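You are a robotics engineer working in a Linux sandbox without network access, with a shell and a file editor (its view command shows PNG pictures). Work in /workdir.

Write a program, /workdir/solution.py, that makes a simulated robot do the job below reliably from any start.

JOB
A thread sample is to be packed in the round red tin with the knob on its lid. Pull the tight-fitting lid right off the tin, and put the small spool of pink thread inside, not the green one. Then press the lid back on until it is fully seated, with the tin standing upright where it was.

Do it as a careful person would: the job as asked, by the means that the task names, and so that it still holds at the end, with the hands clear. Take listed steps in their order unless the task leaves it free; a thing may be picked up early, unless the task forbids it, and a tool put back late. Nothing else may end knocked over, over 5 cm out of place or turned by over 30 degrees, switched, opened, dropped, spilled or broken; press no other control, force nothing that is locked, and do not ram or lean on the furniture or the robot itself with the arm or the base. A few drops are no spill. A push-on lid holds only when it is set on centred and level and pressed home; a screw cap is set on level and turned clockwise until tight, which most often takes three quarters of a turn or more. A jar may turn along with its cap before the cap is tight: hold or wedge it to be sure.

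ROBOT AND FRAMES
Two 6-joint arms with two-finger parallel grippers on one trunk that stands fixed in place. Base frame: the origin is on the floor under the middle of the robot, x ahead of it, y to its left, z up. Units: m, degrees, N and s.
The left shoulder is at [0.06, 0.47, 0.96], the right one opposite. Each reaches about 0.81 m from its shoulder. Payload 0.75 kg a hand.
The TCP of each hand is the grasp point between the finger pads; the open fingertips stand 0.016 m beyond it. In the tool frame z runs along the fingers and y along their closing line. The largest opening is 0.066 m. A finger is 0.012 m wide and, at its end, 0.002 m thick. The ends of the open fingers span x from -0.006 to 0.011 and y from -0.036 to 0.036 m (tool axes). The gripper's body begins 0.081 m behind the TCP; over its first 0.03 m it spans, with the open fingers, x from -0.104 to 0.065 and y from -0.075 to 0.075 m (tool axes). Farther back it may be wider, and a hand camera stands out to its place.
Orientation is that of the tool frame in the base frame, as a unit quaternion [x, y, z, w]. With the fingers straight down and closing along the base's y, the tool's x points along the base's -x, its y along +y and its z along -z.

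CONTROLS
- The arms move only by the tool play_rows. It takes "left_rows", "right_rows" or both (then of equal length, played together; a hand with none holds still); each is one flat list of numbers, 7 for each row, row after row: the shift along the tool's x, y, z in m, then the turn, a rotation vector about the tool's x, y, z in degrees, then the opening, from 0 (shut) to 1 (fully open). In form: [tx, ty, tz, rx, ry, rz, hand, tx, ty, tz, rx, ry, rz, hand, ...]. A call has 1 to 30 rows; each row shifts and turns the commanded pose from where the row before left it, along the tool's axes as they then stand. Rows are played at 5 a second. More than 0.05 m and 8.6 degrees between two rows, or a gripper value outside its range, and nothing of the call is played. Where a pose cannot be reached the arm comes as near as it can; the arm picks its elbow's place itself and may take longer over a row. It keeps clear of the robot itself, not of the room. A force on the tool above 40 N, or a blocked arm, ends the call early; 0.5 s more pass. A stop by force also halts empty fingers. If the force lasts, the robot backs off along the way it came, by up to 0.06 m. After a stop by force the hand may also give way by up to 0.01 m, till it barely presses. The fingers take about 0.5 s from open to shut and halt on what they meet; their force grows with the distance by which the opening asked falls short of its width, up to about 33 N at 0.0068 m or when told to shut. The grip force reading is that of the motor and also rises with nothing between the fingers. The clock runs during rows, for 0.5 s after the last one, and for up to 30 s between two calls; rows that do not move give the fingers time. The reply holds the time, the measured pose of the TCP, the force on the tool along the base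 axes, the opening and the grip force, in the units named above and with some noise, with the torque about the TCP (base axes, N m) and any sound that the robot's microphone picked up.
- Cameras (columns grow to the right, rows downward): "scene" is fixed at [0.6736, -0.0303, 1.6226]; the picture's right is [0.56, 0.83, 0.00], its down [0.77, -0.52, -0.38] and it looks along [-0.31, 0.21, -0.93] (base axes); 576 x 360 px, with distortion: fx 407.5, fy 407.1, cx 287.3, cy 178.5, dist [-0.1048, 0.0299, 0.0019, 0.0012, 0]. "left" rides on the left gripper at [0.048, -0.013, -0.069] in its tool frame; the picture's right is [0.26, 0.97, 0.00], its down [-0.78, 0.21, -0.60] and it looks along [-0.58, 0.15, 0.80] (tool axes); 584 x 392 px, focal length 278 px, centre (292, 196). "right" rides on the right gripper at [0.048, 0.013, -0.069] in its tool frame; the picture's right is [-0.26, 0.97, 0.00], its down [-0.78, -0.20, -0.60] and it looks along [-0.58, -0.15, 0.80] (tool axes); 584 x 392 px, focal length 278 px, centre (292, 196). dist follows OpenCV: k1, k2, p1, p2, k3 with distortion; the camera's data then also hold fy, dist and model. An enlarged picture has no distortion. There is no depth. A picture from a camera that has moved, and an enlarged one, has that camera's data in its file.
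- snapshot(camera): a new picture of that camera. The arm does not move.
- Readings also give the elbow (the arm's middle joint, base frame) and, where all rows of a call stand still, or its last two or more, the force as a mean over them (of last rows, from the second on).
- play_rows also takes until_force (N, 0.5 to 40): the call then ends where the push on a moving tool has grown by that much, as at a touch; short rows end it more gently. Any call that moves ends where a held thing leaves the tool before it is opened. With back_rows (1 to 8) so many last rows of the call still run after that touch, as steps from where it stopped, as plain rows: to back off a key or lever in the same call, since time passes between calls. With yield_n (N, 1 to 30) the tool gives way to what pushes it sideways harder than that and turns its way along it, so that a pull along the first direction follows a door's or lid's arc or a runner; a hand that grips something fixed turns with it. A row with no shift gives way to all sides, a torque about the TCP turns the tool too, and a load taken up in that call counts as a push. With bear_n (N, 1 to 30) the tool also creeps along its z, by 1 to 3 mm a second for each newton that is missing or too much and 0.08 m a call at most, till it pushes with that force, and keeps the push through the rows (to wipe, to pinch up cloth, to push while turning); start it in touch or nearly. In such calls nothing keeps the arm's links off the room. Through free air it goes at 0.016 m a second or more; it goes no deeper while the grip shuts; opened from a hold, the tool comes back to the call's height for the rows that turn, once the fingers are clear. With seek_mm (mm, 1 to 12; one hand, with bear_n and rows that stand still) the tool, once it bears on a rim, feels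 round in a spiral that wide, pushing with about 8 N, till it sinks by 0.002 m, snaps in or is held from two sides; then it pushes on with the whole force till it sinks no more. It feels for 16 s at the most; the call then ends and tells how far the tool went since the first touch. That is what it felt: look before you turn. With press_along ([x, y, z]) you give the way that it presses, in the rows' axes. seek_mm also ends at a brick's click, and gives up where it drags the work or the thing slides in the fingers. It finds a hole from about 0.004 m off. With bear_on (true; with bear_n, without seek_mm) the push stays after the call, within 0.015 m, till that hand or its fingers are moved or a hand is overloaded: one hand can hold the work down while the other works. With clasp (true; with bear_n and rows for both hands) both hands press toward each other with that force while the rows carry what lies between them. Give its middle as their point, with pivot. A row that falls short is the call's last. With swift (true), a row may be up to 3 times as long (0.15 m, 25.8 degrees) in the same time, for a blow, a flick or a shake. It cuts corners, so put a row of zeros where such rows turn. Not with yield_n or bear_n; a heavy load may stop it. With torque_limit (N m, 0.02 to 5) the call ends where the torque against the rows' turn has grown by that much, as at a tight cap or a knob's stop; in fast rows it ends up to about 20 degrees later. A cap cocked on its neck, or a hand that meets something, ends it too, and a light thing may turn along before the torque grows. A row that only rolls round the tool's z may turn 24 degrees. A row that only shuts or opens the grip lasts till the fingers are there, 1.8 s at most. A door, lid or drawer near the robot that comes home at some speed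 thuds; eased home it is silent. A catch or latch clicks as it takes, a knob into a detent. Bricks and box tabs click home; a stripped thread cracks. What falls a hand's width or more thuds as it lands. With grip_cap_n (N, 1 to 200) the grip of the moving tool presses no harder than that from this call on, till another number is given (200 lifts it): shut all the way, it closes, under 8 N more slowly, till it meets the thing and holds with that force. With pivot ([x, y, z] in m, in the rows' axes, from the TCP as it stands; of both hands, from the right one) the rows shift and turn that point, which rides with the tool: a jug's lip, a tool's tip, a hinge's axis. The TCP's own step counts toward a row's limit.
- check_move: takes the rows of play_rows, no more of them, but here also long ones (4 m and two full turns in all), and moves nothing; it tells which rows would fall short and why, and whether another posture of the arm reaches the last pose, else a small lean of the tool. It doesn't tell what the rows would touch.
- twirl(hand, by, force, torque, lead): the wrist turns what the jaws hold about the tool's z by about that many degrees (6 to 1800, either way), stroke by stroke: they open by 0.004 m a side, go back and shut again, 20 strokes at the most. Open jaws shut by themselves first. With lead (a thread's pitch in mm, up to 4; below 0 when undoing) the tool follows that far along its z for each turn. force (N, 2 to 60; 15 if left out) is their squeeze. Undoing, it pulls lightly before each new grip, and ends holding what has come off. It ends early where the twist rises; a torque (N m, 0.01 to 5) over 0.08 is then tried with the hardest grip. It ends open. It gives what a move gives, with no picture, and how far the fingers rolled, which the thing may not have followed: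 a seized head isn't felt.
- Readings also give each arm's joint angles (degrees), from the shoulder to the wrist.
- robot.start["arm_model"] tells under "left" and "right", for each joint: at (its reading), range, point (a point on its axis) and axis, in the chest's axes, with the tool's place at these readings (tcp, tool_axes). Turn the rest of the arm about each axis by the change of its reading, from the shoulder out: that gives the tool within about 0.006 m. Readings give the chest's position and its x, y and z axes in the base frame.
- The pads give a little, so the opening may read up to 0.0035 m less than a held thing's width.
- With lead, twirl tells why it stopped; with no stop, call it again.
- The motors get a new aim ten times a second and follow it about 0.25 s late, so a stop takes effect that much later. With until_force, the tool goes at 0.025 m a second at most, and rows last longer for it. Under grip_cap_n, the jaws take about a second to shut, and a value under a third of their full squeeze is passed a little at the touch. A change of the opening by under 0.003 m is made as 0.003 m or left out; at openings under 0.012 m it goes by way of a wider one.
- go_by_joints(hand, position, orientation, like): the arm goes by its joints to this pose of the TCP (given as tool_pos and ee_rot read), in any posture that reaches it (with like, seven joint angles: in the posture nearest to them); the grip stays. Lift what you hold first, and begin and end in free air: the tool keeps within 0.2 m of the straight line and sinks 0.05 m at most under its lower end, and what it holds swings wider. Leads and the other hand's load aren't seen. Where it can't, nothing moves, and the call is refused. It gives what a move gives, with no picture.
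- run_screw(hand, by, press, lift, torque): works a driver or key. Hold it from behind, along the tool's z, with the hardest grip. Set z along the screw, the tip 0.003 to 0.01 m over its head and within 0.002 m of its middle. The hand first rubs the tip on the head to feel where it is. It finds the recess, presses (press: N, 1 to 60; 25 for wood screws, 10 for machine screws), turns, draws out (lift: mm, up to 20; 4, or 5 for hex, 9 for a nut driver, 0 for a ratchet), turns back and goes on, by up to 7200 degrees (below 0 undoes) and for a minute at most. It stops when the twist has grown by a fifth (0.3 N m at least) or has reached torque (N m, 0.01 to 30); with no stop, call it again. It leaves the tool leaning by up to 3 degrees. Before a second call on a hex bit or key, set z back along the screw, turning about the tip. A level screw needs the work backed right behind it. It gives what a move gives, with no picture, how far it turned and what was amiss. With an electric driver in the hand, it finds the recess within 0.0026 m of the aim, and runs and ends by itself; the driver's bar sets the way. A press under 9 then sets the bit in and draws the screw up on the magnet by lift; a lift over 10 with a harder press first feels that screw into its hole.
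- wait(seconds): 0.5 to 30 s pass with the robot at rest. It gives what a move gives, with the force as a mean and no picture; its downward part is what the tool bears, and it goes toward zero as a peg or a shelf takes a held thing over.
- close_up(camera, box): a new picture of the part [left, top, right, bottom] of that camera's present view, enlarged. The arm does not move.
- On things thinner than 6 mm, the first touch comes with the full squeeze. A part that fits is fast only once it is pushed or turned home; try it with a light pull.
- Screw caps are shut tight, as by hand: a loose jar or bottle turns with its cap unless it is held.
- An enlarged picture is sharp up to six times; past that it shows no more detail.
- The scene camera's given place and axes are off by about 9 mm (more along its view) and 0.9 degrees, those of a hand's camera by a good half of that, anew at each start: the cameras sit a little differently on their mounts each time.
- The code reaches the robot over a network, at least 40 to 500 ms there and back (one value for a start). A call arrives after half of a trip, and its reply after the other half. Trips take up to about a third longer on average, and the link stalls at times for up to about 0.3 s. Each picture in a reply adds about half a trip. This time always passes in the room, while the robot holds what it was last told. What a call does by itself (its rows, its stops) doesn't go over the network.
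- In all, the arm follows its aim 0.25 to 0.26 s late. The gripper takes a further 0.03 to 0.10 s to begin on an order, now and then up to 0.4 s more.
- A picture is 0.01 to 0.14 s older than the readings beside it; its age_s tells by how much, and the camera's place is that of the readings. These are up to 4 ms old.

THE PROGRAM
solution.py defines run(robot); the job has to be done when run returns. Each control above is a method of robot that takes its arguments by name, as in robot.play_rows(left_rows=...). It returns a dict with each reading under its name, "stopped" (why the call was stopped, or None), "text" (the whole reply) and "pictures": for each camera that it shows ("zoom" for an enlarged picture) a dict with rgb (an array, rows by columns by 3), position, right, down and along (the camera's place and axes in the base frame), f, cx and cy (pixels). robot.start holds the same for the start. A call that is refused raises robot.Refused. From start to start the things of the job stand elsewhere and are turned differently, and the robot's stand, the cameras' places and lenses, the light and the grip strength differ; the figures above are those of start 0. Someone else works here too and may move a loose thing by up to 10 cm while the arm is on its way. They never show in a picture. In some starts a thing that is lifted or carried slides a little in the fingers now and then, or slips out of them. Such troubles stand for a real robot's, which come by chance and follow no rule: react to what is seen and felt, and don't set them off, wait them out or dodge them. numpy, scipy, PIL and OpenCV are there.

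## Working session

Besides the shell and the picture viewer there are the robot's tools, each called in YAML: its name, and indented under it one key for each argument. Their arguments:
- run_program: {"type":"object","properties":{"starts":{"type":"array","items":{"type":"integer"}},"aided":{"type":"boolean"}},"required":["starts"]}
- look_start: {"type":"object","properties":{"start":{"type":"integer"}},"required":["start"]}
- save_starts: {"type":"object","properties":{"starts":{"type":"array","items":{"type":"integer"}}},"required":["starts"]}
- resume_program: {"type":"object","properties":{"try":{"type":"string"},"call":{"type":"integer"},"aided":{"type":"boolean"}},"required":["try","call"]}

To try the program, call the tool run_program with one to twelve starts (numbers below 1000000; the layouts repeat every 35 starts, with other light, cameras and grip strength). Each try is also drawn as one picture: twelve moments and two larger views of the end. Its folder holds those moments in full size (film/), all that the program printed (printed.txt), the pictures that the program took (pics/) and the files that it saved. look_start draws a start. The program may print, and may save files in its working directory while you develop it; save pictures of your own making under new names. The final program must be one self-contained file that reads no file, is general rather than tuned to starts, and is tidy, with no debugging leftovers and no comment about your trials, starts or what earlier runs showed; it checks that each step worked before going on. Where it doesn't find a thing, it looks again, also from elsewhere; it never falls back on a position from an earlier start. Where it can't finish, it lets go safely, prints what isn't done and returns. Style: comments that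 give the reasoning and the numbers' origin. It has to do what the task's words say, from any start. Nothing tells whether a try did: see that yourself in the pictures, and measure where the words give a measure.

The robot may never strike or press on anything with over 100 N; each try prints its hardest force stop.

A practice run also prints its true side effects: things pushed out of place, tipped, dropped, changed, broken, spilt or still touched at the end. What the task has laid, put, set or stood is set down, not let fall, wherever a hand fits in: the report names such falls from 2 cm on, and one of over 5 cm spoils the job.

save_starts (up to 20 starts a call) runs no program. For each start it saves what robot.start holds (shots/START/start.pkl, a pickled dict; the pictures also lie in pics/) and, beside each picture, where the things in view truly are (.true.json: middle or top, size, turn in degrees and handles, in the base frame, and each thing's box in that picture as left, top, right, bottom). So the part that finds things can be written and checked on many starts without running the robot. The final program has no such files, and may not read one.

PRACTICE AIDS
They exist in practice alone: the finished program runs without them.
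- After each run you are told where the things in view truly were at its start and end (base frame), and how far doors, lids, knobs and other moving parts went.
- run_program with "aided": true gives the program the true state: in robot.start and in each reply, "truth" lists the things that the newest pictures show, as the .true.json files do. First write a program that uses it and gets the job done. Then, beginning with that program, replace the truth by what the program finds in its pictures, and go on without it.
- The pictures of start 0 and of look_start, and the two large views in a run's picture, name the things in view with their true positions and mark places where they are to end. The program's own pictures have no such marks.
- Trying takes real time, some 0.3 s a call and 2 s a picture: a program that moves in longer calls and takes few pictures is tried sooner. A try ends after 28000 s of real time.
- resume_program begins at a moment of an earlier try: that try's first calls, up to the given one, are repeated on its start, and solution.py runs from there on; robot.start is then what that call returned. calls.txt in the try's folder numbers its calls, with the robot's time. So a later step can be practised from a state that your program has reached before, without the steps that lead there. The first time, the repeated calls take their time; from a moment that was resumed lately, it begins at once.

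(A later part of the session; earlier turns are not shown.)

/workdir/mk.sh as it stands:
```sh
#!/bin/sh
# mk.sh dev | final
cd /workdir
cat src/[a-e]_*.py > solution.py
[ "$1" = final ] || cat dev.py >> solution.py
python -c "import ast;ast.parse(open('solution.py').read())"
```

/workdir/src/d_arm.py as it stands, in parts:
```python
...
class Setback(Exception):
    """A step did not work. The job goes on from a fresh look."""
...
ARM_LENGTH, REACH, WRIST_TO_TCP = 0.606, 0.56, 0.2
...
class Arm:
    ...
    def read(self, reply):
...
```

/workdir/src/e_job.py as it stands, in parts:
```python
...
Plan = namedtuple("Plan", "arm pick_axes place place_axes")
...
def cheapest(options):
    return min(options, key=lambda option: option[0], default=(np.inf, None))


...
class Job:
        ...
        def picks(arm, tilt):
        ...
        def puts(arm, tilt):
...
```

```bash
cd /workdir; cat src/e_job.py
```

```text
# ---------------------------------------------------------------------------------------- Planning

KNOB_GRIP = 0.020  # The TCP's height over the lid: pads around the knob, fingertips 4 mm clear.
SPOOL_OPENING = 0.8  # 53 mm: ample around the spool, yet narrow enough inside the tin.

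Obstacle = namedtuple("Obstacle", "centre radius top")
Plan = namedtuple("Plan", "arm pick_axes place place_axes")


def hand_points():
    """Points on the tapering fingers, the gripper's body and its camera, in tool axes."""
    points, inner = [], 0.033 * SPOOL_OPENING
    for back in np.linspace(0, 0.097, 9):
        outer = min(inner + 0.003 + 0.43 * back, 0.075)
        across = [-outer, -inner, inner, outer]
        points.append(grid([-0.34 * back, 0.0095 + 0.3 * back], across, [0.016 - back]))
    points.append(grid(np.linspace(-0.104, 0.065, 9), np.linspace(-0.075, 0.075, 7), [-0.081]))
    points.append(grid([0.036, 0.06], [-0.025, 0, 0.025], [-0.057, -0.07]))
    return np.vstack(points)


HAND = hand_points()


def clearance(tcps, axes, obstacles):
    """The least gap between the hand in these places and the table or the upright cylinders.

    It is negative where they overlap. The whole hand has to stay on the same side of a wall as
    its goal, tcps[0]: with one finger in the tin, it would grip the tin too.
    """
    points = tcps[:, None] + HAND @ axes.T
    least = points[:, HAND[:, 2] < -0.03, 2].min() - TABLE_Z  # The fingertips may come close.
    for centre, radius, top in obstacles:
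        side = np.sign(apart(tcps[0], centre) - radius)
        gaps = np.array([side * (apart(points, centre) - radius), points[..., 2] - top])
        least = min(least, (np.hypot(*np.maximum(gaps, 0)) + np.minimum(gaps.max(0), 0)).min())
    return least


def awkwardness(arm, point, axes, distances, obstacles):
    """The cost of coming at a point with these tool axes, through these distances before it.

    One unit is a swing of 60 degrees out of the arm's plane; a gap under 25 mm soon costs more.
    A wrist that is nearly straight is ruled out, as it cannot follow small moves.
    """
    tcps = np.array([stand_off(point, axes, distance) for distance in distances])
    tcps = np.vstack([tcps, at_height(tcps, np.maximum(tcps[:, 2], TRAVEL_Z))])
    stretch, bend = arm.posture(tcps, axes)
    swing = slope(axes[:, 1], level(arm.heading(point) + 90))
    if stretch.max() > REACH + 0.03 or bend.min() < 10 or swing > 105:
        return np.inf
    gap = clearance(tcps, axes, obstacles)
    return (swing / 60 + 150 * max(0, 0.025 - gap) + 1000 * max(0, 0.008 - gap)
            + 200 * max(0, stretch.max() - REACH))


def grip_point(spool):
    """High on a standing spool, to keep the hand out of the tin; tips just clear of the table else."""
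    return spool.centre + (0.012 if spool.axis[2] > 0.5 else 0.005) * UP


def cheapest(options):
    return min(options, key=lambda option: option[0], default=(np.inf, None))


# ----------------------------------------------------------------------------------------- The job

LID_CARRY_Z = 0.89  # Clears the rim even if the lid swings by 30 degrees in the fingers.
# The lid has about 1 mm of play on the tin, less than the arm's error. So it goes on as by hand:
# its near side dips over the rim 10 mm short of the tin and is pushed against the wall, which
# centres the two; then it is levelled and lowered. A dip of 7 degrees uses most of the lid's depth.
# Rows: the place of the lid's mouth ahead of and above the rim's middle, and the dip.
HOOKING = [(-0.010, 0.023, 7), (-0.010, -0.001, 7), (0.004, -0.003, 7),
           (0.007, -0.011, 0), (0.007, -0.016, 0)]
MOST_STEPS, MOST_SETBACKS = 24, 8  # With no setback, the job takes five to seven steps.


class Job:
    def __init__(self, robot):
        self.robot = robot
        self.arms = [Arm(robot, "left"), Arm(robot, "right")]
        self.arm = None  # The arm that handles the lid. Places are kept as this one sees them.
        self.tin = self.lid = self.spool = self.green = None
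        self.home = None  # Where the tin stood at first.
        self.held = None  # The lid's pose in the tool frame, while it is carried.
        self.scene, self.surveys = None, []
        self.bad_spots, self.tried_grips = [], []
        self.lid_untouched, self.lid_aside = True, False
        self.spool_untouched, self.left_over_tin = True, False
        self.packed = self.closed = False

    # Looking

    def only(self, arm):
        """Park every arm but this one."""
        for other in self.arms:
            if other is not arm:
                other.park()
        return arm

    def nearer_arm(self, point):
        return min(self.arms, key=lambda arm: apart(arm.shoulder, point))

    def in_tin(self, point, margin=0.008):
        return apart(point, self.tin) < TIN_RADIUS - margin

    def look_at(self, arm, point, distance, tilt=0):
        axes = tool_axes(arm.heading(point), arm.tilt_for(point, distance, tilt))
        self.only(arm).travel(stand_off(point, axes, distance), axes)
        return arm.look()

    def survey(self, near):
        """Wide views from the hands, working outward along the table from a place."""
        for side in (0, -0.2, 0.2, -0.4, 0.4, -0.6, 0.6):
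            point = at_height(near + [0, side, 0], TABLE_Z + 0.02)
            if abs(point[1]) < 0.7:
                self.surveys.append(self.look_at(self.nearer_arm(point), point, 0.3, 20))
                yield self.surveys[-1]

    def lid_resting(self, places):
        """How the lid would lie: seated at first; later on the tin, leaning against it, or flat."""
        if self.lid_untouched:
            return at_height(places, SEATED_Z), UP + 0 * places
        kind = np.digitize(apart(places, self.tin), [0.08, 0.16])  # One radius off the tin, or two.
        # From the table up to the rim, the lid slopes by about 25 degrees, or 0.47.
        away = unit(at_height(places - self.tin, 0) + 1e-9) * np.array([0, 0.47, 0])[kind, None]
        return at_height(places, np.array([0.818, 0.80, LAID_Z])[kind]), unit(UP + away)

    def lid_guesses(self):
        """Where the lid was last, then where the scene camera and the hands' wide views show it."""
        if self.lid is not None:
            yield self.lid.centre
        self.only(None)
        self.scene = View(self.robot.snapshot(camera="scene")["pictures"]["scene"])
        middle = np.array([0.48, 0, 0])  # The middle of the strip of table that the arms reach.
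        for view in chain([self.scene], self.survey(middle)):
            lid, score = search_disc(view, middle, (0.22, 0.7), True, self.lid_resting)
            if score > 0.3:
                yield lid.centre

    def see_lid(self, arm, guess):
        """The lid as a close look shows it, or None. The hand follows it till it is right in front."""
        for _ in range(3):
            view = self.look_at(arm, guess, 0.12)
            rough, score = search_disc(view, guess, (0.12, 0.12), True, self.lid_resting)
            lid, support = fit_disc(view, rough, True, 0.01, 4)
            if score < 0.3 or support < 0.55:  # The red papers bear out less than half an outline.
                break
            if apart(lid.centre, guess) < 0.03:
                return lid
            guess = lid.centre
        return None

    def find_lid(self):
        for guess in self.lid_guesses():
            if self.lid_untouched:
                self.arm = self.nearer_arm(guess)
            lid = self.see_lid(self.arm, guess)
            if lid is not None:
                self.note_lid(lid)
                return
        raise Setback("the lid is not to be seen")

    def note_lid(self, lid):
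        if self.lid_untouched:  # Level and at a known height, it shows the error of the readings.
            lid = self.arm.correct(lid, SEATED_Z)
            self.tin = self.home = at_height(lid.centre, RIM_Z)
        self.lid = lid

    def align(self):
        """By the seated lid, make the scene camera and the other arm agree with the lid's arm."""
        lid, score = search_disc(self.scene, self.tin, (0.05, 0.05), True, self.lid_resting)
        if score > 0.3:
            self.scene.origin += at_height(self.tin - lid.centre, 0)
        for arm in self.arms:
            if arm is not self.arm and apart(arm.shoulder, self.tin) < 0.72:  # It can reach the tin.
                lid = self.see_lid(arm, self.tin)
                if lid is not None and apart(lid.centre, self.tin) < 0.05:
                    arm.shift(at_height(self.tin - arm.correct(lid, SEATED_Z).centre, 0))

    def see_rim(self, arm, distance, tilt, span):
        """Measure the open tin, if it shows within span of its place. Being level steadies the fit."""
        view = self.look_at(arm, self.tin + KNOB_GRIP * UP, distance, tilt)
        rough, score = search_disc(view, self.tin, (span, span), False,
                                   lambda places: (at_height(places, RIM_Z), UP + 0 * places))
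        rim, support = fit_disc(view, rough, False, 0.01, 0.15 if arm is self.arm else 0.5)
        if score < 0.4 or support < 0.6:
            return False
        self.tin = rim.centre
        return True

    def find_rim(self, arm, tilt=0):
        views = (0.1, tilt, 0.12), (0.16, 15, 0.16), (0.24, 30, 0.2)
        if not any(self.see_rim(arm, *view) for view in views):
            raise Setback("the open tin is not to be seen")

    def spools_in(self, view, near, within):
        """The pink spools that a view shows near a place. It notes the green one as well.

        The flowers printed on the papers match a spool by up to 0.6, so more is asked.
        """
        def possible(spool):
            if spool.match < 0.62 or abs(spool.centre[0] - self.tin[0]) > 0.25:
                return False
            if self.in_tin(spool.centre):
                return not self.spool_untouched
            # What shows through the tin's mouth and is not on its floor is a gleam on its wall.
            return not self.in_tin(view.onto(spool.centre - view.origin, RIM_Z), 0.025)

        for green in find_spools(view, "green"):
            if possible(green) and slope(unit(view.origin - green.centre)) < 60:
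                self.green = green.centre
                break
        return [spool for spool in find_spools(view, "pink")
                if possible(spool) and apart(spool.centre, near) < within]

    def see_spool(self, arm, guess):
        """Look closely for the spool within 13 cm of a place: it may have been moved by 10 cm."""
        for spool in self.spools_in(self.look_at(arm, guess, 0.16, 15), guess, 0.13):
            if spool.match > 0.72:
                self.spool = spool
                return True
        return False

    def spool_guesses(self):
        """Where the spool was last, then where wide views show it, then in and around the tin."""
        if self.spool is not None:
            yield self.spool.centre
        side = self.tin[1] if self.spool is None else self.spool.centre[1]
        for view in self.survey(np.array([self.tin[0], side, 0])):
            yield from (spool.centre for spool in self.spools_in(view, self.tin, np.inf))
        yield from at_height(self.tin + 0.12 * np.vstack([0 * UP, ring(4)]), TABLE_Z + 0.02)

    def find_spool(self):
        """Try each guess with either arm that reaches, as the tin may hide it from the nearer one."""
        for guess in self.spool_guesses():
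            for arm in sorted(self.arms, key=lambda arm: apart(arm.shoulder, guess)):
                if apart(arm.shoulder, guess) < 0.8 and self.see_spool(arm, guess):
                    return True
        return False

    # Choosing places and grips

    def obstacles(self):
        things = [Obstacle(self.tin, TIN_RADIUS, RIM_Z)]
        if self.lid_aside:
            things.append(Obstacle(self.lid.centre, LID_RADIUS, LAID_Z + 0.003))
            things.append(Obstacle(self.lid.centre, KNOB_RADIUS, LAID_Z + KNOB_GRIP))
        if self.green is not None:
            things.append(Obstacle(self.green, SPOOL_RADIUS + 0.005, TABLE_Z + SPOOL_LENGTH))
        return things

    def free_table(self):
        """Table cells of 5 mm, each with its distance from all that was not seen to be bare."""
        xs, ys = self.tin[0] + np.arange(-0.16, 0.25, 0.005), np.arange(-0.8, 0.8, 0.005)
        cells = grid(xs, ys, [TABLE_Z])
        bare = np.any([bare_table(view, cells) for view in [self.scene] + self.surveys], axis=0)
        bare = cv2.medianBlur(bare.reshape(len(xs), -1).astype(np.uint8), 3)
        room = 0.005 * distance_transform_edt(np.pad(bare, 1))[1:-1, 1:-1].ravel()
        for thing in self.obstacles():
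            room = np.minimum(room, apart(cells, thing.centre) - thing.radius)
        for spot in self.bad_spots:
            room[apart(cells, spot) < 0.05] = 0
        return cells, room

    def lid_spot(self, tilt):
        """A free place for the lid near the tin, that leaves the fingers room at the spool."""
        arm = self.arm
        for side in (0, 0.25, 0.5):
            if side:  # Nothing so far: look further along the table on this arm's side.
                point = at_height(self.tin + [0, side * np.sign(arm.shoulder[1]), 0], TABLE_Z)
                self.surveys.append(self.look_at(arm, point, 0.3, 10))
            cells, room = self.free_table()
            gap = np.minimum(room, apart(cells, self.spool.centre) - 0.05) - LID_RADIUS
            wrist = apart(cells, arm.shoulder) - WRIST_TO_TCP * np.sin(np.radians(tilt))
            # Keep to the tin's row: in front is the table's edge, and white paper behind looks bare.
            behind = cells[:, 0] - self.tin[0]
            usable = ((gap > 0.015) & (behind > -0.022) & (behind < 0.058)
                      & (np.hypot(wrist, LID_CARRY_Z + WRIST_TO_TCP - arm.shoulder[2]) < REACH))
            if usable.any():
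                cost = apart(cells, self.tin) + 0.2 * wrist - 3 * np.minimum(gap, 0.035)
                return cells[np.where(usable, cost, np.inf).argmin()]
        raise Setback("there is no free place for the lid")

    def plan_spool(self):
        """Choose the arm, the grip and the place to put the spool: the tin, or a stop nearer to it.

        The tilt is the same at both ends, so that the spool is put down as it stood or lay.
        """
        spool, obstacles = self.spool, self.obstacles()
        standing = spool.axis[2] > 0.5
        rest_z = TABLE_Z + (SPOOL_LENGTH / 2 if standing else SPOOL_RADIUS)
        grip = grip_point(spool._replace(centre=at_height(spool.centre, rest_z)))
        tried = [axes for place, axes in self.tried_grips if apart(place, grip) < 0.02]
        cells, room = self.free_table()
        to_go = apart(cells, self.arm.shoulder)
        stops = ((room > 0.05) & (cells[:, 0] > self.tin[0] - 0.06) & (apart(cells, grip) > 0.06)
                 & (to_go > 0.55) & (to_go < apart(grip, self.arm.shoulder) - 0.04))

        def picks(arm, tilt):
            if standing:
                headings = [(arm.heading(grip) + swing, 0) for swing in range(-90, 91, 15)]
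            else:  # Around the thread, if need be askew; the ends leave the fingers little room.
                along = np.degrees(np.arctan2(spool.axis[1], spool.axis[0]))
                headings = [(along + side + askew, extra) for side in (0, 180)
                            for askew, extra in ((0, 0), (-20, 1), (20, 1), (90, 2))]
            for heading, extra in headings:
                axes = tool_axes(heading, tilt)
                # A grip that has failed here makes way for another; at 15 degrees the thread shows best.
                extra += 2 * sum(np.linalg.norm(axes - other) < 0.3 for other in tried)
                extra += abs(tilt - 15) / 20
                yield extra + awkwardness(arm, grip, axes, (0, 0.035, 0.07, 0.12), obstacles), axes

        def puts(arm, tilt):
            # A tilted hand clears the rim better beyond the tin's middle. A stop costs 4 at the least.
            places = [(0, at_height(self.tin, grip[2] + TIN_FLOOR_Z - TABLE_Z), beyond)
                      for beyond in (0, 0.012, 0.024)]
            wrist = apart(cells, arm.shoulder) - WRIST_TO_TCP * np.sin(np.radians(tilt))
            merit = np.where(stops & (wrist < REACH - 0.005), np.minimum(room, 0.08) - to_go, -np.inf)
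            if merit.max() > -np.inf:
                stop = merit.argmax()
                places.append((4 + 30 * max(0, to_go[stop] - 0.6), at_height(cells[stop], grip[2]), 0))
            for extra, middle, beyond in places:
                for heading in arm.heading(middle) + np.arange(-45, 46, 15):
                    place, axes = middle + beyond * level(heading), tool_axes(heading, tilt)
                    yield extra + awkwardness(arm, place, axes, (0,), obstacles), (place, axes)

        plans = []
        for arm in self.arms:
            for tilt in range(5, 56, 5):
                pick_cost, pick = cheapest(picks(arm, tilt))
                if pick_cost < np.inf:
                    put_cost, put = cheapest(puts(arm, tilt))
                    cost = pick_cost + put_cost + 0.3 * (arm is not self.arm)
                    plans.append((cost, Plan(arm, pick, *put)))
        cost, plan = cheapest(plans)
        if cost > 20:  # The hand would be 7 mm inside of something.
            raise Setback("no hand can get at the pink spool")
        return plan

    # The lid

    def lid_tilt(self):
        """The lid is held level, so the fingers keep one tilt wherever it goes."""
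        return max(self.arm.tilt_for(place, 0) for place in (self.tin, self.home))

    def take_lid(self, tilt):
        """Grip the knob, looking anew on the way in, and pull the lid up along its own axis."""
        arm = self.only(self.arm)
        upright = tool_axes(arm.heading(self.lid.centre), arm.tilt_for(self.lid.centre, 0, tilt))

        def before_knob(distance):
            axes = turn_between(UP, self.lid.normal) @ upright
            return stand_off(self.lid.centre + KNOB_GRIP * self.lid.normal, axes, distance), axes

        arm.travel(*before_knob(0.07))
        for distance in (0.03, 0.008, 0):
            lid, support = fit_disc(arm.look(), self.lid, True, 0.005, 1.5)
            if support < 0.4:
                raise Setback("the lid is no longer where it was seen")
            self.note_lid(lid)
            arm.move(*before_knob(distance), 0.01, free=distance > 0)
        arm.take(0.014, 0.024)  # The knob is 20 mm wide, and the pads give a little.
        self.lid_untouched = self.lid_aside = False
        # The fingers centre the knob along their closing line.
        centre = arm.axes.T @ (self.lid.centre - arm.tcp) * [1, 0, 1]
        self.held = Disc(centre, arm.axes.T @ self.lid.normal)
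        arm.move(arm.tcp + 0.02 * self.lid.normal, arm.axes, 0.004, free=False)
        arm.rise(LID_CARRY_Z)

    def pose_for_lid(self, mouth, tilt, normal=UP):
        """The pose of the hand that puts the middle of the held lid's mouth at a place."""
        axes = tool_axes(self.arm.heading(mouth), tilt)
        axes = turn_between(axes @ self.held.normal, normal) @ axes
        return mouth + LID_DEPTH * normal - axes @ self.held.centre, axes

    def carry_lid(self, place, tilt):
        """Bring the lid over a place and measure how it now hangs: the knob can swivel in the pads."""
        arm = self.arm
        tcp, axes = self.pose_for_lid(place, tilt)
        arm.move(at_height(tcp, LID_CARRY_Z), axes, 0.015)
        view, fits = arm.look(), []
        knob = self.held.centre + KNOB_RISE * self.held.normal
        for swing in sorted(range(-30, 31, 5), key=abs):
            normal = turn(np.radians([0, swing, 0])) @ self.held.normal
            guess = Disc(arm.tcp + arm.axes @ (knob - KNOB_RISE * normal), arm.axes @ normal)
            fits.append(fit_disc(view, guess, True, 0.002, 2))
            if fits[-1][1] > 0.8:
                break
        lid, support = max(fits, key=lambda fit: fit[1])
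        if support > 0.5:
            self.held = Disc(arm.axes.T @ (lid.centre - arm.tcp), arm.axes.T @ lid.normal)

    def lay_lid_aside(self):
        """See whether the lid lies flat on the table clear of the tin; if not, put it there."""
        self.find_lid()
        if (self.lid.centre[2] < LAID_Z + 0.012 and slope(self.lid.normal) < 6
                and apart(self.lid.centre, self.tin) > TIN_RADIUS + LID_RADIUS + 0.008):
            self.lid_aside = True
            return
        if self.lid_untouched:
            self.align()
        if self.spool is None and not self.find_spool():
            raise Setback("the pink spool is not to be seen")
        arm, tilt = self.arm, self.lid_tilt()
        spot = self.lid_spot(tilt)
        self.take_lid(tilt)
        self.carry_lid(spot, tilt)
        tcp, axes = self.pose_for_lid(spot, tilt)
        arm.move(at_height(tcp, TRAVEL_Z), axes, 0.01)
        if arm.lower(tcp, axes) > 0.015:
            self.bad_spots.append(spot)
            raise Setback("the lid met something above the table")
        self.lid = Disc(at_height(spot, LAID_Z), UP)
        arm.let_go(0.5)

    def close_tin(self):
        arm, tilt = self.arm, self.lid_tilt()
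        self.find_rim(arm, tilt)
        self.see_rim(arm, 0.04, tilt, 0.016)  # The hand is nearly as with the lid, so errors cancel.
        if not self.in_tin(self.spool.centre, 0):
            self.packed = self.left_over_tin = False
            raise Setback("the tin is not where the spool was left")
        self.find_lid()
        self.take_lid(tilt)
        self.carry_lid(self.tin, tilt)
        outward = level(arm.heading(self.tin))
        for ahead, up, dip in HOOKING:
            normal = unit(UP - np.tan(np.radians(dip)) * outward)
            tcp, axes = self.pose_for_lid(self.tin + ahead * outward + up * UP, tilt, normal)
            arm.move(tcp, axes, 0.004, free=up > 0)
        if arm.tcp[2] - tcp[2] > 0.008:  # Caught on the rim, it stands 10 mm or more too high.
            raise Setback("the lid does not slip over the rim")
        # By its lid, the tin is slid back to where it stood at first.
        self.tin, self.lid, arm.taken_from = self.home, Disc(at_height(self.home, SEATED_Z), UP), None
        arm.move(*self.pose_for_lid(self.home + up * UP, tilt), 0.004, free=False)
        self.press_home(tilt)

    def press_home(self, tilt):
        """Press ever harder till the lid snaps home, let go, and see that it sits low and level."""
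        arm = self.arm
        for force in (14, 20, 26, 30):  # A push fit takes up to about 25 N.
            with suppress(Setback):  # Friction in the reading may trip the robot's limit of 40 N.
                arm.press(force)
            if arm.latched:
                break
        snapped = arm.latched
        arm.press(5)  # Ease off, but don't pull: the lightest lift would open the lid again.
        arm.let_go(0.5)
        if snapped and not arm.latched:
            raise Setback("the lid came loose again")
        view = self.look_at(arm, self.lid.centre + KNOB_GRIP * UP, 0.04, tilt)
        lid, support = fit_disc(view, self.lid, True, 0.005, 2)
        slack = 2 if snapped else 1  # The picture is good to about 1 mm and half a degree.
        if support < 0.5 or lid.centre[2] > SEATED_Z + 0.002 * slack or slope(lid.normal) > 1.3 * slack:
            raise Setback("the lid is not fully seated")
        self.closed = True

    # The spool

    def take_spool(self, arm, axes):
        """Close in on the spool in stages; it has to stay where it was seen, within the slack."""
        self.tried_grips.append((self.spool.centre, axes))
        self.only(arm).travel(stand_off(grip_point(self.spool), axes, 0.12), axes)
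        arm.jaws(SPOOL_OPENING)
        for slack, distance in ((0.04, 0.07), (0.02, 0.03), (0.012, 0), (0.008, None)):
            seen = self.spools_in(arm.look(), self.spool.centre, slack)
            if not seen:
                raise Setback("the spool is no longer where it was seen")
            if distance is not None:
                self.spool = seen[0]
                tcp = stand_off(grip_point(self.spool), axes, distance)
                if arm.move(tcp, axes, 0.01, free=distance > 0) > 0.012:
                    raise Setback("the hand fell short on its way to the spool")
        arm.take(EMPTY, SPOOL_LENGTH + 0.004)
        self.spool_untouched = self.left_over_tin = False

    def pack_spool(self):
        """See whether the spool is in the tin; if not, carry it there, or a stage nearer."""
        found = self.find_spool()
        if not found and not self.left_over_tin:
            raise Setback("the pink spool is not to be seen")
        # Left over the tin and nowhere on the table, it can only lie hidden behind the tin's wall.
        if not found or self.in_tin(self.spool.centre):
            self.packed = True
            return
        plan, unchecked = self.plan_spool(), list(self.arms)
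        while plan.arm in unchecked:  # The arms see a little differently: plan by the one that goes.
            unchecked.remove(plan.arm)
            if self.in_tin(plan.place):
                self.find_rim(plan.arm)
            self.see_spool(plan.arm, self.spool.centre)
            plan = self.plan_spool()
        arm, axes = plan.arm, plan.place_axes
        self.take_spool(arm, plan.pick_axes)
        offset = plan.pick_axes.T @ (grip_point(self.spool) - arm.tcp) * [1, 0, 1]
        floor = TIN_FLOOR_Z if self.in_tin(plan.place) else TABLE_Z
        tcp = at_height(plan.place - axes @ offset, arm.tcp[2] + floor - TABLE_Z)
        arm.travel(at_height(tcp, TRAVEL_Z), axes, 0.015)
        if arm.lower(tcp, axes) > 0.02:
            self.bad_spots.append(plan.place)
            raise Setback("the spool met something on its way down")
        self.note_left(plan.place)
        arm.let_go(SPOOL_OPENING)

    # The whole job

    def note_left(self, place):
        """What was carried has left the hand over this place, so the search for it begins there."""
        if self.lid_aside:
            self.spool = self.spool._replace(centre=at_height(place, TABLE_Z + SPOOL_LENGTH / 2))
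            self.left_over_tin = self.in_tin(place, 0)
        else:
            self.lid = Disc(at_height(place, LAID_Z), UP)

    def empty_hands(self):
        """Put back what a hand still holds, and leave it open above the things."""
        for arm in self.arms:
            if arm.parked:
                continue
            arm.read(self.robot.wait(seconds=1.5))  # What has slipped out comes to rest meanwhile.
            arm.adrift = True
            if arm.taken_from is not None:
                if arm.width > EMPTY:
                    tcp, axes = arm.taken_from
                    arm.rise(LID_CARRY_Z)
                    arm.move(at_height(tcp, LID_CARRY_Z), axes, 0.015)
                    for _ in range(3):  # Never let go high up on the word of a single touch.
                        if arm.lower(tcp, axes) < 0.015:
                            break
                self.note_left(arm.tcp)
            arm.let_go(max(arm.opening, SPOOL_OPENING))

    def work(self):
        """Go step by step till the tin is closed or tries run out; then get both hands clear."""
        setbacks, upset = 0, False
        for step in range(MOST_STEPS + 3):  # The last three are kept for getting clear.
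            try:
                if upset:
                    self.empty_hands()
                    upset = False
                if self.closed or setbacks >= MOST_SETBACKS or step >= MOST_STEPS:
                    self.only(None)
                    return True
                if not self.lid_aside:
                    self.lay_lid_aside()
                elif not self.packed:
                    self.pack_spool()
                else:
                    self.close_tin()
            except (Setback, self.robot.Refused, ValueError) as setback:  # The last: a failed fit.
                print(f"Setback: {setback}")
                setbacks, upset = setbacks + 1, True
        return False


def run(robot):
    job = Job(robot)
    hands_clear = job.work()
    steps = (("the lid is not off the tin", not job.lid_untouched),
             ("the pink spool is not in the tin", job.packed),
             ("the lid is not pressed back on", job.closed),
             ("the hands are not clear", hands_clear))
    missing = [words for words, done in steps if not done]
    if missing:
        print(f"Not done: {'; '.join(missing)}.")
    else:
        print("Done: the pink spool is in the closed tin.")
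```

```bash
cd /workdir; cat t9.py; cat summ.sh; cat chk.py; ls runs | tail -3
```

```text
import pickle,sys,json
from multiprocessing import Pool
exec(''.join(open(f'{sys.argv[1]}/{f}').read() for f in('a_head.py','b_vision.py','c_spool.py','d_arm.py','e_job.py')))
def truth(s):
    A={}
    for c in('scene','left','right'):
        for t in json.load(open(f'shots/{s}/pics/000_{c}.true.json'))['things']: A[(t['name'],tuple(t['centre']))]=t
    tin=[np.array(k[1]) for k in A if k[0] in('trimmings tin','lid')][0]
    sp=[np.array(k[1]) for k in A if k[0]=='thread spool' and abs(k[1][1]-tin[1]+.35)+abs(k[1][0]-tin[0])>.005]
    return tin,sp[0] if sp else None
class R: pass
r=R(); r.start=pickle.load(open('shots/29/start.pkl','rb')); j=Job(r)
def ft():
    cells=grid(j.tin[0]+np.arange(-.16,.25,.005),np.arange(-.8,.8,.005),[TABLE_Z])
    room=np.minimum(cells[:,0]-j.tin[0]+.125,j.tin[0]+.15-cells[:,0])
    for t in j.obstacles(): room=np.minimum(room,apart(cells,t.centre)-t.radius)
    return cells,room
j.free_table=ft
def go(s):
    rng=np.random.default_rng(s); tin,sp=truth(s); out=[]
    if sp is None: return out
    j.tin=j.home=at_height(tin,RIM_Z); j.arm=j.nearer_arm(tin); j.lid_aside=True; j.green=tin+[0,-.35,0]
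    j.lid=Disc(at_height(tin+([-.02,.22,0] if j.arm.name=='left' else [.02,-.48,0]),LAID_Z),UP)
    for k in range(13):
        p=sp+(k>0)*rng.uniform(.05,.1)*level(rng.uniform(0,360))
        if k and(apart(p,tin)<.105 or apart(p,j.green)<.04 or not -.11<p[0]-tin[0]<.14 or apart(p,j.lid.centre)<.11): continue
        txt='';worst=0;gap=1;ok=False; q=p
        for n in range(4):
            j.spool=Spool(at_height(q,.7715),UP,1)
            try: pl=j.plan_spool()
            except Setback: txt+='X';break
            g=grip_point(j.spool)
            for pt,ax,ds in((g,pl.pick_axes,(0,.035,.07,.12)),(pl.place,pl.place_axes,(0,))):
                T=np.array([stand_off(pt,ax,d) for d in ds]);T=np.vstack([T,at_height(T,np.maximum(T[:,2],TRAVEL_Z))])
                worst=max(worst,pl.arm.posture(T,ax)[0].max()); gap=min(gap,clearance(T,ax,j.obstacles()))
            txt+=f'{pl.arm.name[0]}{slope(-pl.pick_axes[:,2]):.0f}'
            if j.in_tin(pl.place): ok=True;break
            q=pl.place
        out.append((s,k,ok,n,worst,gap,txt,j.lid_tilt(),(p-tin)[:2].round(3)))
    return out
with Pool(4) as P: O=sum(P.map(go,range(35)),[])
print(len(O),'fail',[(o[0],o[6],o[8]) for o in O if not o[2]],'relays',np.bincount([o[3] for o in O]))
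print('stretch',np.percentile([o[4] for o in O],[50,75,90,97,100]).round(3),'gap',np.percentile([o[5] for o in O],[0,3,10,25,50]).round(4))
print(' '.join(f'{o[0]}:{o[6]}/L{o[7]}' for o in O if o[1]==0))
#!/bin/sh
for d in runs/$1_start*; do echo "$d: $(grep END $d/out.txt) | $(grep -c press $d/out.txt) presses $(grep 'let go' $d/out.txt | tail -1 | cut -c1-40)"; done
import sys,glob,cv2,numpy as np,os,json
tiles=[]
for d in sorted(glob.glob(f'runs/{sys.argv[1]}_start*')):
    P=sorted(glob.glob(d+'/pics/*.png'))
    # from the end: seat check, carried lid, 3 approach, lid look, rim near, rim far
    a=cv2.resize(cv2.imread(P[-8]),(234,157),interpolation=cv2.INTER_AREA)
    b=cv2.resize(cv2.imread(P[-1]),(234,157),interpolation=cv2.INTER_AREA)
    t=np.hstack([a,b]); cv2.putText(t,d.split('start')[1],(3,150),0,.6,(0,255,255),2); tiles.append(t)
while len(tiles)%3: tiles.append(0*tiles[0])
cv2.imwrite('pics/m.png',np.vstack([np.hstack(tiles[i:i+3]) for i in range(0,len(tiles),3)]))
024_start149
024_start150
024_start151
```

```bash
cd /workdir; cat src/b_vision.py src/c_spool.py
```

```text
# ---------------------------------------------------------------------------------------- Pictures

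class View:
    """A picture, split into lightness and colour, with the pose of its camera.

    red and blue are the logarithms of those channels over green, which brightness and shade
    hardly change. They count from the tint of the brightest fifth of the picture, the pale table,
    so that the camera's colour cast drops out. The tin's red then reads 0.55 to 1.1.
    """

    def __init__(self, picture, white=None):
        self.origin = np.array(picture["position"], float)
        self.axes = np.array([picture["right"], picture["down"], picture["along"]], float).T
        self.focal = np.array([picture["f"], picture.get("fy", picture["f"])], float)
        self.middle = np.array([picture["cx"], picture["cy"]], float)
        self.dist = np.array(picture.get("dist", np.zeros(5)), float)
        # The blur and the added constants keep the grain of dark parts out of the logarithms.
        rgb = cv2.GaussianBlur(picture["rgb"].astype(np.float32), (0, 0), 1.0)
        tint = np.log((rgb[..., [0, 2]] + 10) / (rgb[..., [1]] + 10))
        if white is None:
            green = np.where(rgb.max(2) < 250, rgb[..., 1], 0)
            white = np.median(tint[green >= np.percentile(green, 80)], axis=0)
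        self.white = white
        self.red, self.blue = np.moveaxis(tint - white, 2, 0)
        self.light = np.log(rgb[..., 1] + 30)  # Red things are dark in this one,
        self.value = np.log(rgb.max(2) + 10)  # and only black things in this one.
        self.clear = np.zeros(rgb.shape[:2], np.float32)
        self.clear[2:-2, 2:-2] = 1

    def project(self, points):
        local = (points - self.origin) @ self.axes
        x, y = np.moveaxis(local[..., :2] / np.maximum(local[..., 2:], 1e-3), -1, 0)
        k1, k2, p1, p2, k3 = self.dist
        r2 = np.minimum(x * x + y * y, 1.2)  # Beyond the corners the polynomial would fold back.
        gain = 1 + r2 * (k1 + r2 * (k2 + r2 * k3)) + 2 * p1 * y + 2 * p2 * x
        return np.stack([x * gain + p2 * r2, y * gain + p1 * r2], -1) * self.focal + self.middle

    def rays(self, pixels):
        flat = ((pixels - self.middle) / self.focal).reshape(-1, 1, 2)
        flat = cv2.undistortPoints(flat, np.eye(3), self.dist).reshape(-1, 2)
        return unit(np.c_[flat, np.ones(len(flat))] @ self.axes.T)

    def onto(self, direction, z):
        """Where a ray from the camera passes the height z."""
        return self.origin + direction * (z - self.origin[2]) / direction[2]

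    @staticmethod
    def sample(image, pixels):
        return map_coordinates(image, [pixels[..., 1] - 0.5, pixels[..., 0] - 0.5], order=1)

    def sees(self, pixels):
        return self.sample(self.clear, pixels) > 0.99

    def hide(self, polygon):
        """Leave what lies behind this polygon, with a margin of 3 px, out of all measuring."""
        corners = np.clip(self.project(polygon), -5000, 5000).round().astype(np.int32)
        cv2.fillPoly(self.clear, [corners], 0)
        cv2.polylines(self.clear, [corners], True, 0, 7)

    def edges(self, curve, image, window):
        """For each point of a curve, the steepest rise of the image from its left to its right.

        The rise is taken over 3 px, the width of a blurred edge; under 0.12 it may be grain.
        """
        pixels = self.project(curve)
        along = unit(np.gradient(pixels, axis=0) + 1e-9)
        across = np.stack([-along[:, 1], along[:, 0]], -1)
        steps = np.arange(-window - 1.5, window + 1.6, 0.25)
        probes = pixels[:, None] + steps[:, None] * across[:, None]
        profile, seen = self.sample(image, probes), self.sees(probes)
        rise = (profile[:, 12:] - profile[:, :-12]) * (seen[:, 12:] & seen[:, :-12])
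        found = pixels + steps[6:-6][rise.argmax(1), None] * across
        return found, across, rise.max(1) > 0.12, self.sees(pixels)


def fit_outline(view, outline, spread, windows):
    """The x that lays the curves of outline(x) on edges, and the share of them that it does lay so.

    x stays near zero, as far as spread says, where the picture leaves it open. The edges are
    sought in ever narrower windows (px), and those far from the curve count for little.
    """
    x = np.zeros(len(spread))
    for window in windows:
        parts = [view.edges(curve, image, window) for curve, image in outline(x)]
        found, across, strong, seen = (np.concatenate(part) for part in zip(*parts))

        def misses(x):
            points = np.vstack([curve for curve, _ in outline(x)])
            return ((view.project(points) - found) * across).sum(1)

        for _ in range(4):
            miss = misses(x)
            jacobian = np.stack([misses(x + d) - miss for d in 1e-5 * np.eye(len(x))], 1) / 1e-5
            weighted = jacobian.T * (strong & seen) / (1 + (4 * miss / window) ** 2)
            x = x - np.linalg.solve(weighted @ jacobian + np.diag(1 / spread ** 2),
                                    weighted @ miss + x / spread ** 2)
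    agreed = (strong & seen & (np.abs(misses(x)) < 1.5)).sum()
    return x, agreed / (seen.sum() + 5)


def finger_outlines(width):
    """The two fingers as a hand camera sees them, in tool axes; measured in its pictures.

    The corners run from the far edge over the tip to the edge on the camera's side and back.
    """
    corners = np.array([[-0.0269, 0.0063, -0.070], [-0.0004, 0, 0.0154], [0.0097, 0, 0.0154],
                        [0.0172, 0.0168, -0.022], [0.026, 0.06, -0.02], [0, 0.15, -0.05]])
    corners[:, 1] += width / 2
    return corners, corners * [1, -1, 1]


def find_camera_offset(view, tcp, axes, width):
    """How far a hand camera truly sits from its given place, in tool axes; None if unclear.

    The black fingertips show it: their place in the tool frame is known. The search spans three
    times the 6 mm by which the camera's place is said to be off.
    """
    edges = []
    for (far, heel, toe, near, *_), order in zip(finger_outlines(width), (-1, 1)):
        for a, b, count in ((heel + 0.35 * (far - heel), heel, 14), (heel, toe, 8),
                            (toe, toe + 0.5 * (near - toe), 14)):
            edges.append((a + np.linspace(0.12, 0.88, count)[:, None] * (b - a))[::order])
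    fine = np.linspace(-0.018, 0.018, 25)
    shifts, score = grid(fine, fine, fine[::2]), 0
    for edge in edges:
        pixels = view.project(tcp + (edge - shifts[:, None]) @ axes.T)
        along = unit(pixels[:, -1:] - pixels[:, :1])
        across = 4 * np.stack([-along[..., 1], along[..., 0]], -1)
        rise = view.sample(view.value, pixels + across) - view.sample(view.value, pixels - across)
        score = score + (np.clip(rise, 0, 0.7) * view.sees(pixels - across)).sum(1)
    rough = shifts[score.argmax()]
    x, support = fit_outline(
        view, lambda x: [(tcp + (edge - rough - x) @ axes.T, view.value) for edge in edges],
        np.full(3, 0.004), (8, 5, 3))
    return rough + x if support > 0.6 else None


def search_disc(view, near, span, is_lid, resting):
    """The likeliest pose of the lid, or of the open tin's rim, within span (x, y) of near.

    resting(places) tells how the thing would lie at each place. The score, 0 to 1, is the share of
    its outline with the pale table just outside. To tell it from the red papers nearby, the lid
    must also be red around a grey knob; the open tin must be bare metal inside.
    """
    radius = LID_RADIUS if is_lid else TIN_RADIUS
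    for step, (dx, dy) in ((0.008, span), (0.002, (0.01, 0.01))):
        places = near + grid(np.arange(-dx, dx + 1e-6, step), np.arange(-dy, dy + 1e-6, step), [0])
        centres, normals = (part[:, None] for part in resting(places))
        outward = unit(ring(48) - (ring(48) * normals).sum(-1, keepdims=True) * normals)
        edge = centres + radius * outward
        # Where the wall faces the camera, its foot makes the outline.
        wall = np.where(normals[..., 2:] > 0.99, centres[..., 2:] - TABLE_Z, LID_DEPTH) * normals
        foot = edge - wall * (((view.origin - edge) * outward).sum(-1, keepdims=True) > 0)
        gap = (0.003 + step / 2) * outward
        inner, outer = view.project(foot - gap), view.project(foot + gap)
        seen = view.sees(inner) & view.sees(outer)
        rise = view.sample(view.light, outer) - view.sample(view.light, inner)
        score = (np.clip(rise / 0.4, 0, 1) * seen).sum(1) / (seen.sum(1) + 4)
        inside = np.hstack([0.35 * outward[:, ::8], 0.6 * outward[:, ::4]])
        face = view.project(centres + radius * inside)
        agrees = view.sees(face) & ((view.sample(view.red, face) > 0.45) == is_lid)
        score *= np.minimum(1, 1.3 * agrees.sum(1) / (view.sees(face).sum(1) + 1))
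        if is_lid:
            knob = view.project(centres + KNOB_RISE * normals)[:, 0]
            score *= np.where(view.sample(view.red, knob) < 0.3, 1, 0.5)
        best = score.argmax()
        near = places[best]
    return Disc(centres[best, 0], normals[best, 0]), score[best]


def knob_outline(view, centre, axes):
    """The half of the knob's outline that is up in the picture; the other half mirrors the lid."""
    shape = axes * [KNOB_RADIUS, KNOB_RADIUS, KNOB_HALF_HEIGHT]  # Takes a unit ball to the knob.
    knob = centre + KNOB_RISE * axes[:, 2]
    eye = np.linalg.solve(shape, view.origin - knob)
    toward, near = unit(eye), 1 / np.linalg.norm(eye)
    side = unit(np.cross(toward, np.linalg.solve(shape, view.axes[:, 1])))
    arc = level(np.linspace(-10, 190, 30)) @ np.array([-side, np.cross(side, toward), toward])
    return knob + (arc * np.sqrt(1 - near ** 2) + near * toward) @ shape.T


def fit_disc(view, guess, is_lid, shift, lean):
    """The exact pose of the lid or the rim, and the share of its outline that bears it out.

    shift and lean tell how far the guess is likely to be off.
    """
    circle = ring(240) * (LID_RADIUS if is_lid else TIN_RADIUS)
    start = turn_between(UP, guess.normal)

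    def pose(x):
        return guess.centre + x[:3], turn([x[3], x[4], 0]) @ start

    def outline(x):
        centre, axes = pose(x)
        curves = [(centre + circle @ axes.T, view.light)]
        if is_lid:
            curves.append((knob_outline(view, centre, axes), view.red))
        return curves

    spread = np.array([shift] * 3 + [np.radians(lean)] * 2)
    x, support = fit_outline(view, outline, spread, (20, 10, 5, 3))
    centre, axes = pose(x)
    return Disc(centre, axes[:, 2]), support


def thread_cover(view, rays, centre, axis):
    """How far each ray's pixel (0 to 1) would show the thread of a spool in that pose."""
    eye = view.origin - centre
    eye_along, ray_along = eye @ axis, rays @ axis
    eye_across, ray_across = eye - eye_along * axis, rays - np.outer(ray_along, axis)
    sine = np.linalg.norm(ray_across, axis=1) + 1e-9

    def off_axis(depth):
        return np.linalg.norm(eye_across + depth[:, None] * ray_across, axis=1)

    # The ray has to hit the cylinder, between its ends, and to pass the nearer flange.
    nearest = -(ray_across @ eye_across) / sine ** 2
    miss = off_axis(nearest)
    hit = nearest - np.sqrt(np.maximum(THREAD_RADIUS ** 2 - miss ** 2, 0)) / sine
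    margins = [THREAD_RADIUS - miss, (THREAD_LENGTH / 2 - np.abs(eye_along + hit * ray_along)) * sine]
    if abs(eye_along) > THREAD_LENGTH:
        flange = (np.sign(eye_along) * THREAD_LENGTH / 2 - eye_along) / (ray_along + 1e-12)
        margins.append((off_axis(flange) - SPOOL_RADIUS) * np.abs(ray_along))
    pixel = np.linalg.norm(eye) / view.focal[0]
    return 0.5 + 0.5 * np.tanh(np.min(margins, axis=0) / pixel)


def fit_spool(view, rays, shown, stride, middle, heading):
    """Fit a spool, standing (heading None) or lying, to the thread shown along every stride-th ray.

    Its match is the overlap, 0 to 1, of the thread as shown and as it would then look.
    """
    lying = heading is not None
    height = TABLE_Z + (SPOOL_RADIUS if lying else SPOOL_LENGTH / 2)
    guess = view.onto(middle, height)
    # This weight makes an outline that is off by a pixel or two cost as much as 6 mm of height.
    weight = stride / np.sqrt(0.6 * stride * np.sqrt(shown.sum()))

    def pose(x):  # x is in mm and in steps of 3 degrees, which move the outline about alike.
        return guess + x[:3] / 1000, level(heading + 3 * x[3]) if lying else UP

    def misses(x):
        return np.r_[(thread_cover(view, rays, *pose(x)) - shown) * weight, x[2] / 6, x[3] / 50]

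    for _ in range(2):  # First bring the middles of the drawn and the shown thread together.
        drawn = thread_cover(view, rays, *pose(np.zeros(4))) @ rays + 1e-6 * middle
        guess = guess + view.onto(middle, height) - view.onto(drawn, height)
    centre, axis = pose(least_squares(misses, np.zeros(4), max_nfev=15).x)
    cover = thread_cover(view, rays, centre, axis)
    return Spool(centre, axis, np.minimum(cover, shown).sum() / np.maximum(cover, shown).sum())


def find_spools(view, colour):
    """All patches of "pink" or "green" that could be a spool on the table, the best match first."""
    if colour == "pink":
        # The thread reads 0.4 in red and 0.15 in blue; the tin is redder and has no such blue.
        tone = view.red * ((view.red < 0.7) & (view.blue > 0.14 * view.red))
    else:
        tone = -np.maximum(view.red, view.blue)
    mask = ((tone > 0.22) & (view.clear > 0)).astype(np.uint8)
    mask = cv2.morphologyEx(mask, cv2.MORPH_OPEN, np.ones((3, 3), np.uint8))
    count, labels, stats, middles = cv2.connectedComponentsWithStats(mask)
    spools = []
    for label in range(1, count):
        left, top, width, height, area = stats[label]
        middle = view.rays(middles[label] + 0.5)[0]
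        distance = (TABLE_Z + SPOOL_LENGTH / 2 - view.origin[2]) / min(middle[2], -1e-3)
        # The length in px that a spool would have there; things are stretched toward the corners.
        size = SPOOL_LENGTH * view.focal[0] / distance / (middle @ view.axes[:, 2]) ** 1.5
        if area < 25 or not 0 < distance < 0.7 or not 0.04 < area / size ** 2 < 1.3:
            continue
        pad = int(0.4 * size) + 3
        box = np.s_[max(top - pad, 0):min(top + height + pad, mask.shape[0]),
                    max(left - pad, 0):min(left + width + pad, mask.shape[1])]
        patch, clear = labels[box] == label, view.clear[box] > 0
        away = distance_transform_edt(~patch)
        around = (away > 2 + 0.05 * size) & (away < pad) & clear
        if not around.any() or (view.red[box][around] > 0.3).mean() > 0.4:
            continue  # A patch amid red is print on the papers, or a gleam on the tin.
        shown = np.clip(2 * tone[box] / np.percentile(tone[box][patch], 70) - 0.5, 0, 1) * (away < 4)
        stride = 1 + int(size / 40)
        used = np.zeros_like(clear)
        used[::stride, ::stride] = clear[::stride, ::stride]
        rows, columns = np.mgrid[box]
        rays = view.rays(np.c_[columns[used], rows[used]] + 0.5)
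        fits = [fit_spool(view, rays, shown[used], stride, middle, heading)
                for heading in (None, 0, 45, 90, 135)]
        # A lying spool has one more freedom to fit with, so it has to match clearly better.
        spools.append(max(fits, key=lambda fit: fit.match + 0.05 * fit.axis[2]))
    return sorted(spools, key=lambda spool: -spool.match)


def bare_table(view, cells):
    """Which of these points show the table's own tint, and are no darker than its shadows."""
    pixels = view.project(cells)
    red, blue, light = (view.sample(cv2.GaussianBlur(image, (0, 0), 1.5), pixels)
                        for image in (view.red, view.blue, view.light))
    plain = view.sees(pixels) & (np.abs(red) < 0.12) & (np.abs(blue) < 0.12)
    if not plain.any():
        return plain
    return plain & (light > np.percentile(light[plain], 70) - 0.7)
```

```bash
cd /workdir; python - <<'E'
p='src/e_job.py'
s=open(p).read()
old='''                pick_cost, pick = cheapest(picks(arm, tilt))
                if pick_cost < np.inf:
                    put_cost, put = cheapest(puts(arm, tilt))
                    cost = pick_cost + put_cost + 0.3 * (arm is not self.arm)
                    plans.append((cost, Plan(arm, pick, *put)))
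        cost, plan = cheapest(plans)
        if cost > 20:  # The hand would be 7 mm inside of something.
            raise Setback("no hand can get at the pink spool")
        return plan
'''
new='''                pick_cost, pick = cheapest(picks(arm, tilt))
                put_cost, put = cheapest(puts(arm, tilt) if pick_cost < TOO_AWKWARD else [])
                if put_cost < TOO_AWKWARD:
                    cost = pick_cost + put_cost + 0.3 * (arm is not self.arm)
                    plans.append((cost, Plan(arm, pick, *put)))
        if not plans:
            raise Setback("no hand can get at the pink spool")
        return cheapest(plans)[1]
'''
assert old in s
s=s.replace(old,new)
old='''SPOOL_OPENING = 0.8  # 53 mm: ample around the spool, yet narrow enough inside the tin.
'''
new=old+'''TOO_AWKWARD = 20  # At this cost, the hand's outline would be 7 mm inside of something.
'''
s=s.replace(old,new)
s=s.replace("stretch.max() > REACH + 0.03 or","stretch.max() > REACH + 0.035 or")
open(p,'w').write(s)
E
OMP_NUM_THREADS=1 python t9.py src; OMP_NUM_THREADS=1 python t9.py src_v3; ./mk.sh
```

```text
313 fail [] relays [202 111]
stretch [0.558 0.562 0.57  0.571 0.594] gap [-0.0028  0.0079  0.0117  0.0128  0.0223]
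0:r25l15/L0 1:l30/L0 2:r20/L10 3:l15/L0 4:l20/L0 5:r30/L10 6:r20l30/L10 7:l25/L0 8:r15/L10 9:r15/L0 10:r30/L15 11:r20l15/L0 12:r30/L15 13:r20l25/L5 14:r15l20/L0 15:r15l25/L0 16:r15l30/L15 17:r15l5/L0 18:r15/L10 19:l20/L0 20:r15l30/L10 21:r15/L5 22:l15/L0 23:r15r30/L10 24:l15/L0 25:l25/L0 26:r20/L10 27:l15/L0 28:l20/L0 29:l20/L5 30:l15/L0 31:l10/L0 32:l15/L0 33:r40l20/L0 34:l15/L0
313 fail [] relays [219  94]
stretch [0.567 0.573 0.576 0.583 0.594] gap [-0.0024  0.0081  0.0117  0.0147  0.0239]
0:r20l15/L0 1:l25/L0 2:r15/L5 3:l15/L0 4:l15/L0 5:r30/L5 6:r15l25/L0 7:l25/L0 8:r15/L5 9:r15/L0 10:r30/L5 11:r15l15/L0 12:r30/L10 13:r15l20/L0 14:r15l15/L0 15:r25/L0 16:r15l30/L10 17:r15l5/L0 18:r15/L5 19:l15/L0 20:r15l25/L5 21:r15/L0 22:l15/L0 23:r30/L5 24:l15/L0 25:l25/L0 26:r15/L5 27:l15/L0 28:l20/L0 29:l20/L0 30:l15/L0 31:l10/L0 32:l15/L0 33:r35l5/L0 34:l15/L0
```

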